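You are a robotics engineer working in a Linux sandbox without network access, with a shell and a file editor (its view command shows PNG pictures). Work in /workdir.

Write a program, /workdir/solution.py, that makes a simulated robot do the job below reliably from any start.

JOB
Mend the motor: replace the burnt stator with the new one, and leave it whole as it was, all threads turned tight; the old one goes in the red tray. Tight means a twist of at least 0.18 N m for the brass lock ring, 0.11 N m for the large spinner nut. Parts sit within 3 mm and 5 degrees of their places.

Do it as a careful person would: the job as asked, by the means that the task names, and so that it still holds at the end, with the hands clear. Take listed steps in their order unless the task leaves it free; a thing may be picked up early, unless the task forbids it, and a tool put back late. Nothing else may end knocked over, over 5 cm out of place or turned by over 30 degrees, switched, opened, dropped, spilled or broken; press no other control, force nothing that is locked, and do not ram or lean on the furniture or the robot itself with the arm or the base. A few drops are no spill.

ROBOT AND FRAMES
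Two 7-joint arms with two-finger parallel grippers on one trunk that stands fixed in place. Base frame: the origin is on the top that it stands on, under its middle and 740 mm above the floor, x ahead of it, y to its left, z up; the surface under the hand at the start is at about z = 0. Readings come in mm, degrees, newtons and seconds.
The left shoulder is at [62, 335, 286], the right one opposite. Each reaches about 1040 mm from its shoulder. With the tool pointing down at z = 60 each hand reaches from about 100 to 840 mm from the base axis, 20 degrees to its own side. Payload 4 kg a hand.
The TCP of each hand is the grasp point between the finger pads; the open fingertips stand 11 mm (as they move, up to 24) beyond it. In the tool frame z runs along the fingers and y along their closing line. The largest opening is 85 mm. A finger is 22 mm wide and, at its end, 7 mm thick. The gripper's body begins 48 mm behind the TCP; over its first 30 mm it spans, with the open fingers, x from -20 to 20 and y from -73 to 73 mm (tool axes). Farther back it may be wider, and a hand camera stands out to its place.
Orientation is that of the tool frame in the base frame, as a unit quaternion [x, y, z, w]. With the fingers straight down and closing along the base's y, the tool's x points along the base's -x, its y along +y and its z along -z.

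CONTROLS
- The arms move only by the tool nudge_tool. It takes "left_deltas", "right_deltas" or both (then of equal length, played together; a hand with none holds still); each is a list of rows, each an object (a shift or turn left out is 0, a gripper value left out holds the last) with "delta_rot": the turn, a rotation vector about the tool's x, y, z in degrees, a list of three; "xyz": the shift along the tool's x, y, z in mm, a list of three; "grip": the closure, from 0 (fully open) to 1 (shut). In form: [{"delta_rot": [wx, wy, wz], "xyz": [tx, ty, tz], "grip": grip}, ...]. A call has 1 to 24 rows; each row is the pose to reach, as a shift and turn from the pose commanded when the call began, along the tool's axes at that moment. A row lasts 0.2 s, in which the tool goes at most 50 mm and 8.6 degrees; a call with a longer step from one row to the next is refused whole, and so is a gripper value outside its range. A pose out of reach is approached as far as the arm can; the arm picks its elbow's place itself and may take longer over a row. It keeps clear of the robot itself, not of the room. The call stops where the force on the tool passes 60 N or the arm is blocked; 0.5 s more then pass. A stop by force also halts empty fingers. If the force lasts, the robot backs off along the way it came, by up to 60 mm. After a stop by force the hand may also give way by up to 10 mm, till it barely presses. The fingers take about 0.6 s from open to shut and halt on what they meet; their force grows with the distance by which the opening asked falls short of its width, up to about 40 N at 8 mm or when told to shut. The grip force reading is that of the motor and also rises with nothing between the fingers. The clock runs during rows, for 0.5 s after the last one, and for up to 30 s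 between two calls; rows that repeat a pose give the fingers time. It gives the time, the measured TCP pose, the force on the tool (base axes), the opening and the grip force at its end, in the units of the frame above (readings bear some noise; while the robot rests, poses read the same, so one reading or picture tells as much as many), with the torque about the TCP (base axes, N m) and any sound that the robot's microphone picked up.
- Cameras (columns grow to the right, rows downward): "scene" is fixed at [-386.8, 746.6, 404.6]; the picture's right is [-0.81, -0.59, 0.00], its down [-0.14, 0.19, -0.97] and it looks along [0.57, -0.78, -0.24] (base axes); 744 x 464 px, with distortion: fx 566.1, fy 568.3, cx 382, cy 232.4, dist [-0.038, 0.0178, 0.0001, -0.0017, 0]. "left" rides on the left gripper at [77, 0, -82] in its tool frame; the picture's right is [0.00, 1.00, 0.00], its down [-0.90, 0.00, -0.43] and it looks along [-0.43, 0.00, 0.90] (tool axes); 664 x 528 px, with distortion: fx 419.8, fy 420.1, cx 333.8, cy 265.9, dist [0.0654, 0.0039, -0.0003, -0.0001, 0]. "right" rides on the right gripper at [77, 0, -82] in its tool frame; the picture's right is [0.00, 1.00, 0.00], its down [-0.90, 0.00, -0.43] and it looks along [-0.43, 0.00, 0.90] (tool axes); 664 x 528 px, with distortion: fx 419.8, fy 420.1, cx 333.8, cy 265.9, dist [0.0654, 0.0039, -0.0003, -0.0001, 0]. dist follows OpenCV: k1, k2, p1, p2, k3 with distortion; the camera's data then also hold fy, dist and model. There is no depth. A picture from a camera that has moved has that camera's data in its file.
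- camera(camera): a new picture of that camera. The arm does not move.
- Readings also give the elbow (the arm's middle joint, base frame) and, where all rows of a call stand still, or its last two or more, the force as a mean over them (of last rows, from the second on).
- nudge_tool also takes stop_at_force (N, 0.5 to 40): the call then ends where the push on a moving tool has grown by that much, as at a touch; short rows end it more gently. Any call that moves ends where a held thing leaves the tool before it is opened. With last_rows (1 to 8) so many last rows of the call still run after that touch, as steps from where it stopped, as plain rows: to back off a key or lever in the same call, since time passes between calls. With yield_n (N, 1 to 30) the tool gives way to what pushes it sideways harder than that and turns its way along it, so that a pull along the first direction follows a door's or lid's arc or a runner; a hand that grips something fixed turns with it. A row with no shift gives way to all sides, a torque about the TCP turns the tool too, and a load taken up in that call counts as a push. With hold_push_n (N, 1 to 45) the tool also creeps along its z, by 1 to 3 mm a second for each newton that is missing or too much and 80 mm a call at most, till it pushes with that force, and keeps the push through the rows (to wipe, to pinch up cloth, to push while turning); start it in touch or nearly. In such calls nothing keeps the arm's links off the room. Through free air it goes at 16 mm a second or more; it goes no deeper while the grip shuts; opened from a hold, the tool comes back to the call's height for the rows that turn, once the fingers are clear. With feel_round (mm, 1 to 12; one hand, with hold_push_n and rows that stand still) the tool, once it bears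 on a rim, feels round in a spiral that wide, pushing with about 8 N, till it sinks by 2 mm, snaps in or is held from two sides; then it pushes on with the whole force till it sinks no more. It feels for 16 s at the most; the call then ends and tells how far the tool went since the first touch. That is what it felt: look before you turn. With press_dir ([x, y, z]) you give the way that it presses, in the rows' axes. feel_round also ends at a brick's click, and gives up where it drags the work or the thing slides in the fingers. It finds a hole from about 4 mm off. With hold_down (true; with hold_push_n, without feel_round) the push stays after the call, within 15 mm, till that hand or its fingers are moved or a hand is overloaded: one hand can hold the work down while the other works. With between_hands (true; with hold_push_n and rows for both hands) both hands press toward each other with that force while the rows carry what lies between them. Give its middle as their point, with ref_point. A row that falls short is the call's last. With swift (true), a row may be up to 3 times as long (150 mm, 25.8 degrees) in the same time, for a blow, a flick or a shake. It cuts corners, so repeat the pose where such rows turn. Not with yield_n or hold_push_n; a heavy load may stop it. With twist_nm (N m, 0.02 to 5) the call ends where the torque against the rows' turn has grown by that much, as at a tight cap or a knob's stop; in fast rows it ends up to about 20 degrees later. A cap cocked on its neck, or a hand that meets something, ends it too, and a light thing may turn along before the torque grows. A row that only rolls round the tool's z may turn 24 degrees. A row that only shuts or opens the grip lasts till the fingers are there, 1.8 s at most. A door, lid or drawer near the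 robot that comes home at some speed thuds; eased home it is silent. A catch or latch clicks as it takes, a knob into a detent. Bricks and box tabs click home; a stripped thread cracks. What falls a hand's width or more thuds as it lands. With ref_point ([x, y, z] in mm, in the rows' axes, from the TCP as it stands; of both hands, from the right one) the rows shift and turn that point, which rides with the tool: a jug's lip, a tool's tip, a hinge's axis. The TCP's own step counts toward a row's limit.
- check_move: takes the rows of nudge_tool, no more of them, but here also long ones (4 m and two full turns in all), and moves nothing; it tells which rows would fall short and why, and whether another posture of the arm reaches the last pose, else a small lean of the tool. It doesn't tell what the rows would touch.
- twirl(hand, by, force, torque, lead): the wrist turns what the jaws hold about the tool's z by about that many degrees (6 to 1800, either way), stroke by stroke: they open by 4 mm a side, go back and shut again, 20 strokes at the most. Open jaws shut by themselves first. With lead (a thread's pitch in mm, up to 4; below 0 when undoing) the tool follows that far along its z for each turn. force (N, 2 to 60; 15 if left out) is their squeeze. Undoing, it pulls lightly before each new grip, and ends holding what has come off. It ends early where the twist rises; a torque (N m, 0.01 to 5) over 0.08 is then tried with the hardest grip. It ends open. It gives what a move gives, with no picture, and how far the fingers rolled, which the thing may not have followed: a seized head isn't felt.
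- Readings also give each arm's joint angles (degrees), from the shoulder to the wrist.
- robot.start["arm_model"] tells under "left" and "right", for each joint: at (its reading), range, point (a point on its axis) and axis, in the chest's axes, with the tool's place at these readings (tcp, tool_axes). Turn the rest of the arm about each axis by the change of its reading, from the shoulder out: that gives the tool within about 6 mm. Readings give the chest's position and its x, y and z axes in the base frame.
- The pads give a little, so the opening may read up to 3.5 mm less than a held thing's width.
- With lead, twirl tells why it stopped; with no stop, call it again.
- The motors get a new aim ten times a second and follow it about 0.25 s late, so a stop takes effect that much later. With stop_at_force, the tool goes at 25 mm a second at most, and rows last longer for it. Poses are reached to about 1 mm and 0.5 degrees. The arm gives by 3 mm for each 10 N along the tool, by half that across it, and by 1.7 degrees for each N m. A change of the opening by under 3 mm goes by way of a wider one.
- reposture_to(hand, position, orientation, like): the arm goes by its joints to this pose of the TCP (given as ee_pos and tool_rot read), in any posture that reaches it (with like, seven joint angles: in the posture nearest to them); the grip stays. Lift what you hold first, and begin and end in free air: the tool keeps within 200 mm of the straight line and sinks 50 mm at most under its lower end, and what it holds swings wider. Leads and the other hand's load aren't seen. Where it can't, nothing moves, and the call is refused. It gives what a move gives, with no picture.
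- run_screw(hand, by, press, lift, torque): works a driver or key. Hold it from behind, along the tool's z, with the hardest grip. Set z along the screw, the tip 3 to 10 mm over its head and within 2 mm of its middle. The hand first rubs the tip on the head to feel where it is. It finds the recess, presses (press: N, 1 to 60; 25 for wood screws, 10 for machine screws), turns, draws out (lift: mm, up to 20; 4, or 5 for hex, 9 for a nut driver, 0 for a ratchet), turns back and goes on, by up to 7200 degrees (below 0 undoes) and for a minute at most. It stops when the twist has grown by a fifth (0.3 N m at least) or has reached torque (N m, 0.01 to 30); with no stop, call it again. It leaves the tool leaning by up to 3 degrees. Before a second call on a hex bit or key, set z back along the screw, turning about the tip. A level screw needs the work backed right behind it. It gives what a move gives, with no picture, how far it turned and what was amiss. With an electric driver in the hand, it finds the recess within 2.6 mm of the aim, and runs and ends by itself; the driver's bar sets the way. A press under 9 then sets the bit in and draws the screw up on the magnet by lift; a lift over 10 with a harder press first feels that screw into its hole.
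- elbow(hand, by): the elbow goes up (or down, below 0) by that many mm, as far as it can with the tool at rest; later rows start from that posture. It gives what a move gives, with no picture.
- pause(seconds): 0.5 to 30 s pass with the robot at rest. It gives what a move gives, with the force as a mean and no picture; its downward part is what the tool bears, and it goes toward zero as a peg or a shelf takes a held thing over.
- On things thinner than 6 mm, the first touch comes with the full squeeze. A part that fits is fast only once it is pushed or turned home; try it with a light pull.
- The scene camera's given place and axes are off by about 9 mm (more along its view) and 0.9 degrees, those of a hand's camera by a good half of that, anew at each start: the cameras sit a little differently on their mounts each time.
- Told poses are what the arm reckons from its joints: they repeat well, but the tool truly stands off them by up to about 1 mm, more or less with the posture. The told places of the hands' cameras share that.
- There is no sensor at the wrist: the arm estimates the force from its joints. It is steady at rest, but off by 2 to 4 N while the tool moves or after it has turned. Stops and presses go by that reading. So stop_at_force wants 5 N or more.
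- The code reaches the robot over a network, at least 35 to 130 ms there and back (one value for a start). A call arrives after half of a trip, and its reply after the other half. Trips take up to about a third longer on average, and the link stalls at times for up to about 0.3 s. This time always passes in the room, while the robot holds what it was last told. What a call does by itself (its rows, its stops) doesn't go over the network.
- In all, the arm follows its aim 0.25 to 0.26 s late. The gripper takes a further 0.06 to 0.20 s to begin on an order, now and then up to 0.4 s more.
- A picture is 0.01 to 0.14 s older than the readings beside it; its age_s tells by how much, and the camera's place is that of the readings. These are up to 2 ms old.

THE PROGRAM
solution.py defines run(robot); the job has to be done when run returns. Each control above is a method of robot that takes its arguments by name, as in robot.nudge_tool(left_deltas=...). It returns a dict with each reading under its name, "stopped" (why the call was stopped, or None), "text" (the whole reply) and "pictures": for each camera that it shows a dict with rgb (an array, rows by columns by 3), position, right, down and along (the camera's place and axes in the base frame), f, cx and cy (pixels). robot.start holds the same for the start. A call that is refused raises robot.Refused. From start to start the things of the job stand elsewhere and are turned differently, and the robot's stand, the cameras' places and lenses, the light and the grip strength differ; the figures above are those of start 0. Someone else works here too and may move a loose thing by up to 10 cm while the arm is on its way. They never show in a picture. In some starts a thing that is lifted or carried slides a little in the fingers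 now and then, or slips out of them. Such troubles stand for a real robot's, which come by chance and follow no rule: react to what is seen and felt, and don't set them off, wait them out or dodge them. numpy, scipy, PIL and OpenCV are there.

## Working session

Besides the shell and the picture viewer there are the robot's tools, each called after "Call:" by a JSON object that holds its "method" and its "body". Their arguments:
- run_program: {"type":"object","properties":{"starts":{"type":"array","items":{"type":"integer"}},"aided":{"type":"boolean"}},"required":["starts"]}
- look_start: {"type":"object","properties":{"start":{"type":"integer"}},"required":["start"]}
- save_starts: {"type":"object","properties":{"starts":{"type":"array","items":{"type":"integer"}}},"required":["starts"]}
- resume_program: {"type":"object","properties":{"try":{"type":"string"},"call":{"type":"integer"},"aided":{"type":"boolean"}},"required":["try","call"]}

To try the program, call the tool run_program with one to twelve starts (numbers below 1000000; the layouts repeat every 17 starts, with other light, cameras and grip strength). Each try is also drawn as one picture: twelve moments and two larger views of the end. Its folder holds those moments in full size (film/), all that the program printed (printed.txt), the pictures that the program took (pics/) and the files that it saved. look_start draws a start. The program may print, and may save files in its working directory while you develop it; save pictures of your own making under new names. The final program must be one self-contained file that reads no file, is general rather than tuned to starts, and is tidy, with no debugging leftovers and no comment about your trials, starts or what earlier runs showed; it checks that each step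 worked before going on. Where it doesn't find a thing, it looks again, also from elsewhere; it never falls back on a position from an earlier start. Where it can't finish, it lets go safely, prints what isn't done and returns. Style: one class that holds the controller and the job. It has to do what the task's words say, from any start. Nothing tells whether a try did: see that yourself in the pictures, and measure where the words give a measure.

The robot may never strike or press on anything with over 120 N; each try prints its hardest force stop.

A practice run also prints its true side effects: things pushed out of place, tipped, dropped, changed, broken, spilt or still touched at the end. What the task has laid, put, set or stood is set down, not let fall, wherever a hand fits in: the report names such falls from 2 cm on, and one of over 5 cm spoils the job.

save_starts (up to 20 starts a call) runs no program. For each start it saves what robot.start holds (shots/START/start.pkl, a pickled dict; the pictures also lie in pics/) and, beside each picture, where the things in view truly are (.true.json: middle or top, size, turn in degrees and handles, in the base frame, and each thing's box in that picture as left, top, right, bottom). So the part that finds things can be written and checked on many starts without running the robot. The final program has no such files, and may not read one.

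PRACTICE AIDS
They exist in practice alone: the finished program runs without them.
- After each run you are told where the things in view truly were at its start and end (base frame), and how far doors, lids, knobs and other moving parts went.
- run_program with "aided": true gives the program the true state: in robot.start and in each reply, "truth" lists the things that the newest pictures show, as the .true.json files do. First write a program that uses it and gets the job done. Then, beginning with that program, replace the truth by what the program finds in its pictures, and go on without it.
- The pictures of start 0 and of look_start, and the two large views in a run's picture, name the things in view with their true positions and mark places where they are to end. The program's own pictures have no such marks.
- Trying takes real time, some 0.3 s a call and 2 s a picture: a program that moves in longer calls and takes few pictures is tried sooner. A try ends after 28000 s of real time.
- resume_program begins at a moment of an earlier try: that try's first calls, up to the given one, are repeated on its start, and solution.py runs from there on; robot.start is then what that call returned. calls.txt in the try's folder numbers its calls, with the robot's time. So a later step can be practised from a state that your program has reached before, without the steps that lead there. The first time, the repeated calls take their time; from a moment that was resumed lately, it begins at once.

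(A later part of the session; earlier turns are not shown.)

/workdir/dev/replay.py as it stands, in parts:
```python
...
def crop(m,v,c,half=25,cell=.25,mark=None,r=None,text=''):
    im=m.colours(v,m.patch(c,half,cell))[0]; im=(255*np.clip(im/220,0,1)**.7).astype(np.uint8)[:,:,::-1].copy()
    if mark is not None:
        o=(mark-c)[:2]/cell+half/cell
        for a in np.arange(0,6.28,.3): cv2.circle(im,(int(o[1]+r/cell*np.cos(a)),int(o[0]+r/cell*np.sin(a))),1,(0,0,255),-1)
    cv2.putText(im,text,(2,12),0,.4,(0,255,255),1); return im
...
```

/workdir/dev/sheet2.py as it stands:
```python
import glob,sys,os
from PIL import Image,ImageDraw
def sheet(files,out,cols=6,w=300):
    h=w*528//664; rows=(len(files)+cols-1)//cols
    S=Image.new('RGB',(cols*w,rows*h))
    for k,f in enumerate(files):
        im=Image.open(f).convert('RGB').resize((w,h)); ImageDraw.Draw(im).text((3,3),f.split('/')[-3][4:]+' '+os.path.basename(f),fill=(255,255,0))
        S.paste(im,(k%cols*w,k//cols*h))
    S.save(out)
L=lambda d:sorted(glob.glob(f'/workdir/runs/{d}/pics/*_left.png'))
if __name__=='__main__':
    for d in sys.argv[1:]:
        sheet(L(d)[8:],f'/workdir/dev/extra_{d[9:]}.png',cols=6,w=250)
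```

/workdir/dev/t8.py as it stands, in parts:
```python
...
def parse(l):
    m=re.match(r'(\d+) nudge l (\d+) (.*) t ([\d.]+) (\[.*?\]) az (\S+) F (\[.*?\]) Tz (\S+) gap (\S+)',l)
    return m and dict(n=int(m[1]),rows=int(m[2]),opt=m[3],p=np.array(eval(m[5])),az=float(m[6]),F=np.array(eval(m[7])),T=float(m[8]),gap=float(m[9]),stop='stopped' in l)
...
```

View /workdir/dev/extra_178.png

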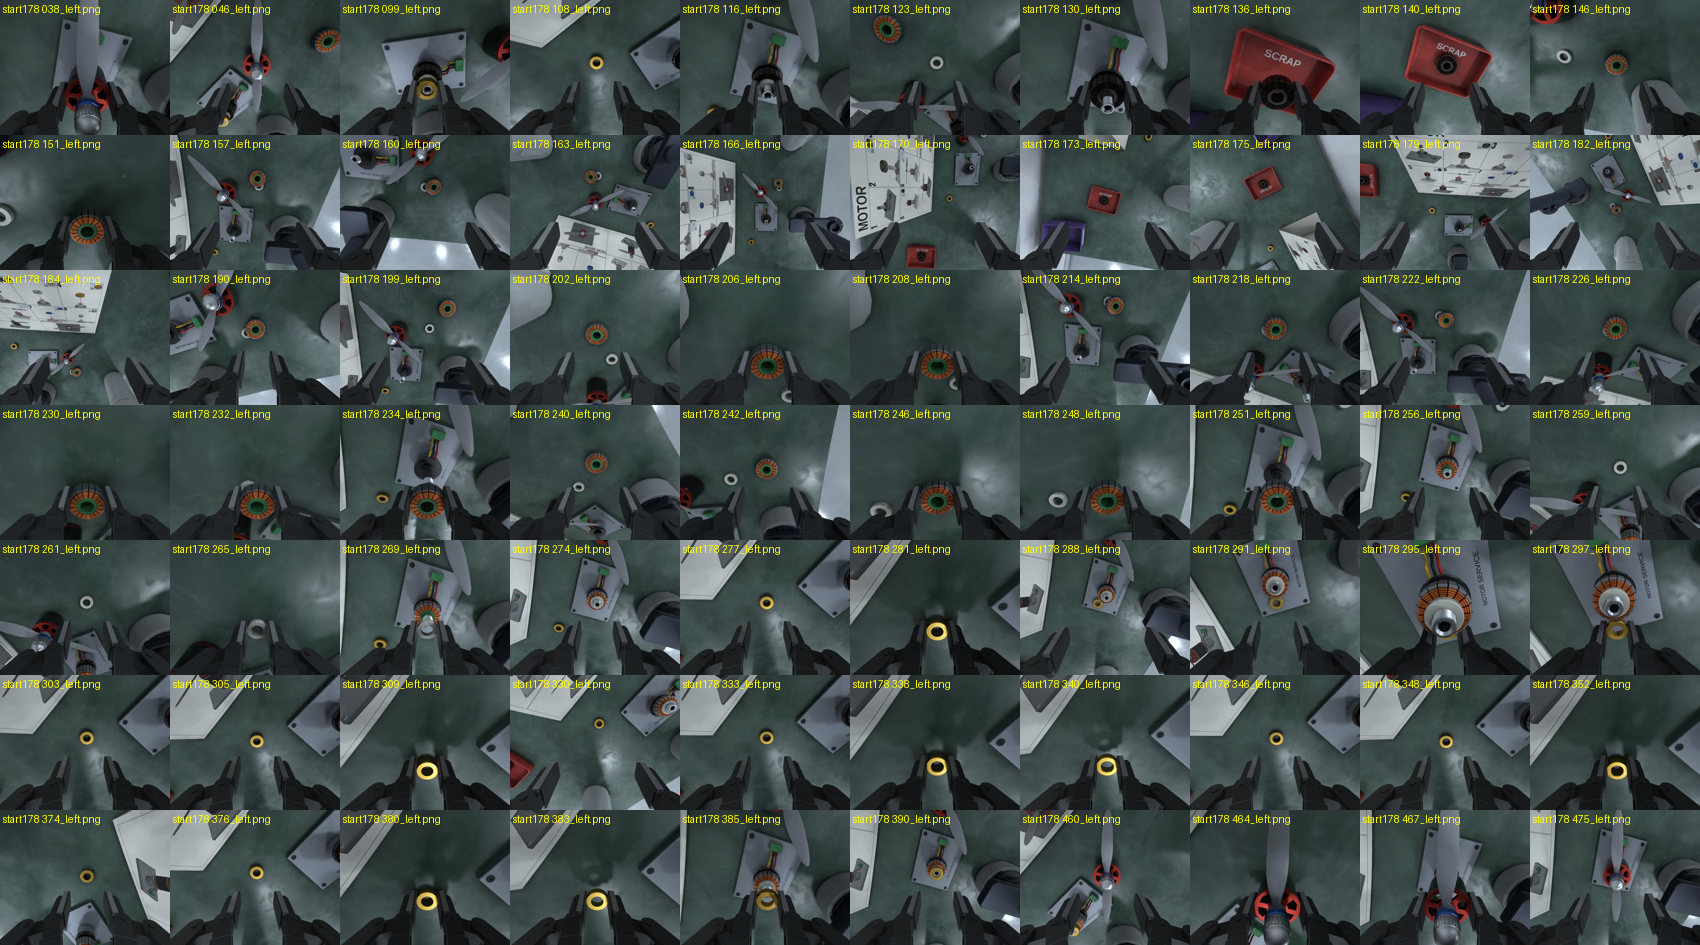

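View /workdir/dev/tray_186.png

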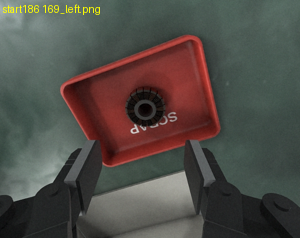

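```bash
cd /workdir && python3 - <<'EOF'
import sys; sys.path.insert(0,'dev')
from sheet2 import *
import numpy as np
S=Image.new('RGB',(6*260,260))
for k,(n,cy) in enumerate(((281,355),(297,355),(338,355),(340,355),(380,355),(385,355))):
    im=Image.open(f'runs/054_start178/pics/{n:03d}_left.png').convert('RGB').crop((333-55,cy-55,333+55,cy+55)).resize((260,260),Image.BICUBIC)
    ImageDraw.Draw(im).text((3,3),str(n),fill=(255,0,0)); S.paste(im,(k*260,0))
S.save('dev/ring_178.png')
sheet(sum([L(f'054_start{s}')[17:37] for s in (172,175)],[]),'dev/extra_a.png',cols=10,w=150)
sheet(sum([(L(f'054_start{s}')[16:]+L(f'054_start{s}')[-1:]*3)[:20] for s in (173,179,188,193)],[]),'dev/extra_b.png',cols=10,w=150)
EOF
```

```text
(no output)
```

View /workdir/dev/ring_178.png

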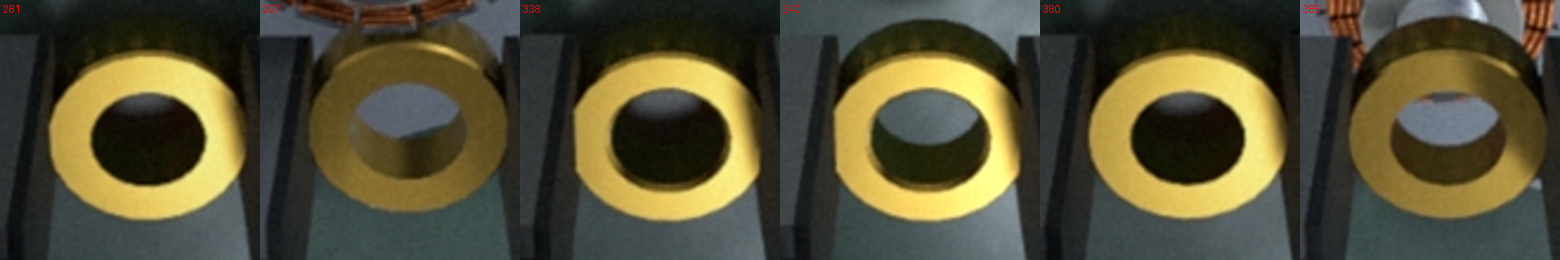

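View /workdir/dev/extra_a.png

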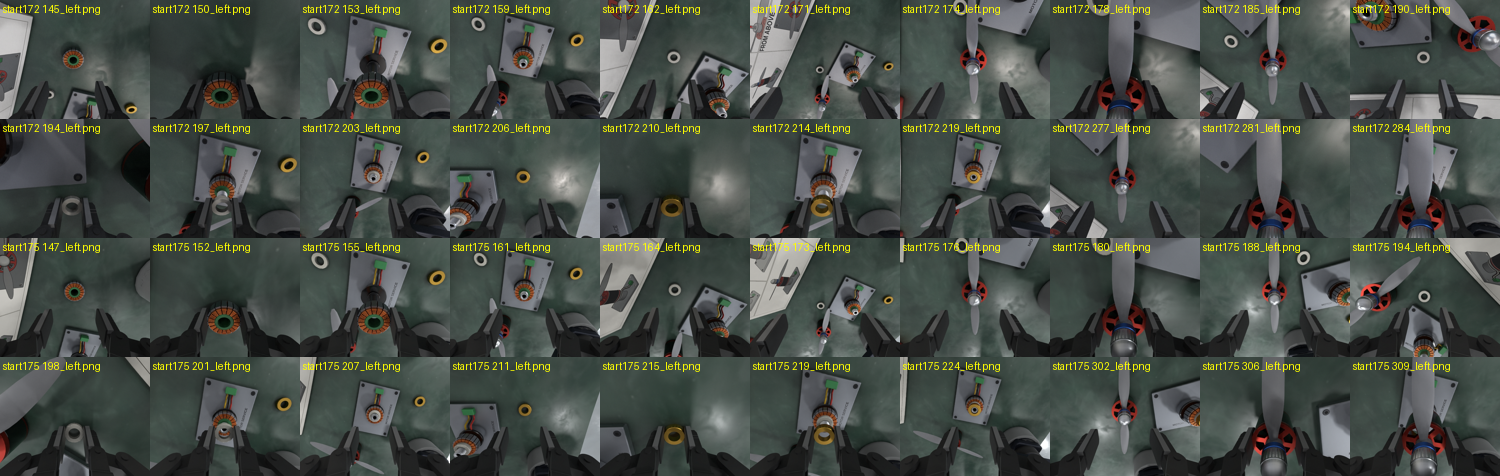

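View /workdir/dev/extra_b.png

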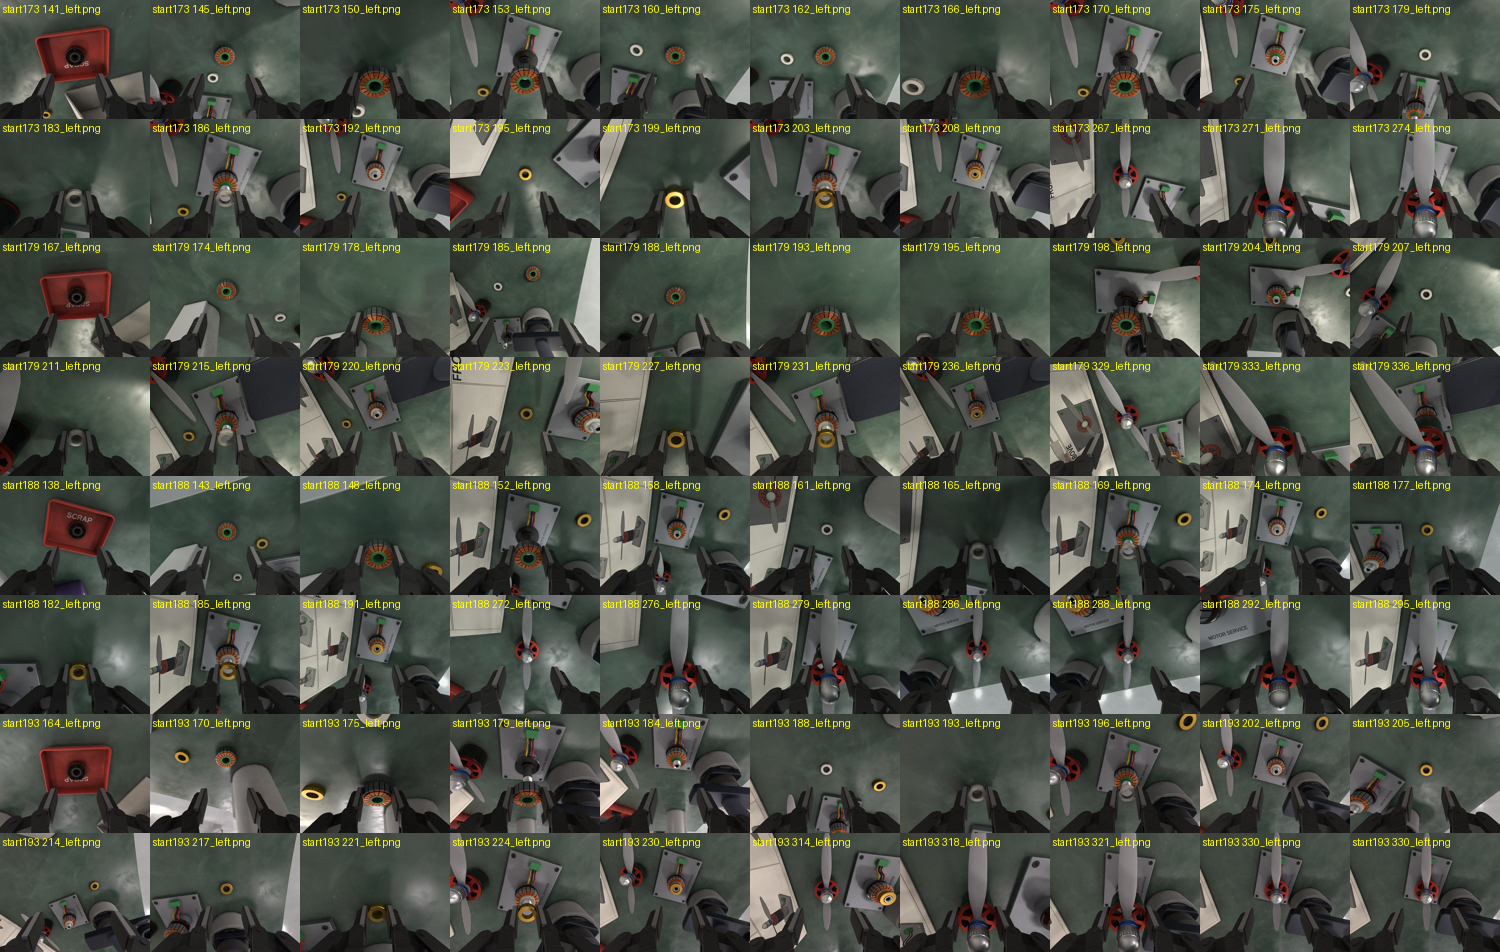

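```bash
cd /workdir && md5sum solution.py runs/053_start162/solution.py runs/054_start188/solution.py && wc -l solution.py && awk 'length>120' solution.py | wc -l && grep -n -i -E "open\(|pickle|truth|debug|todo|imwrite|sleep|trial|practice|start [0-9]" solution.py; python3 - <<'EOF'
import ast,re
s=open('solution.py').read(); t=ast.parse(s)
print('top level:',[(type(n).__name__,n.name) for n in t.body if hasattr(n,'name')])
names=[x.id for n in t.body if isinstance(n,ast.Assign) for x in n.targets]+[n.name for n in ast.walk(t) if isinstance(n,ast.FunctionDef)]
print('unused:',[n for n in names if len(re.findall(r'\b'+n+r'\b',s))<2])
EOF
grep -h "lock ring held" runs/053_*/printed.txt runs/054_*/printed.txt | awk '{print $5}' | sort | sed -n '1p;$p'; grep -l "is mended" runs/053_*/printed.txt runs/054_*/printed.txt | wc -l
```

```text
6052251df7a927b34db37ea4bd4ab01a  solution.py
6052251df7a927b34db37ea4bd4ab01a  runs/053_start162/solution.py
6052251df7a927b34db37ea4bd4ab01a  runs/054_start188/solution.py
1349 solution.py
0
top level: [('ClassDef', 'MotorMender'), ('FunctionDef', 'run')]
unused: ['__init__']
0.26
0.50
23
```

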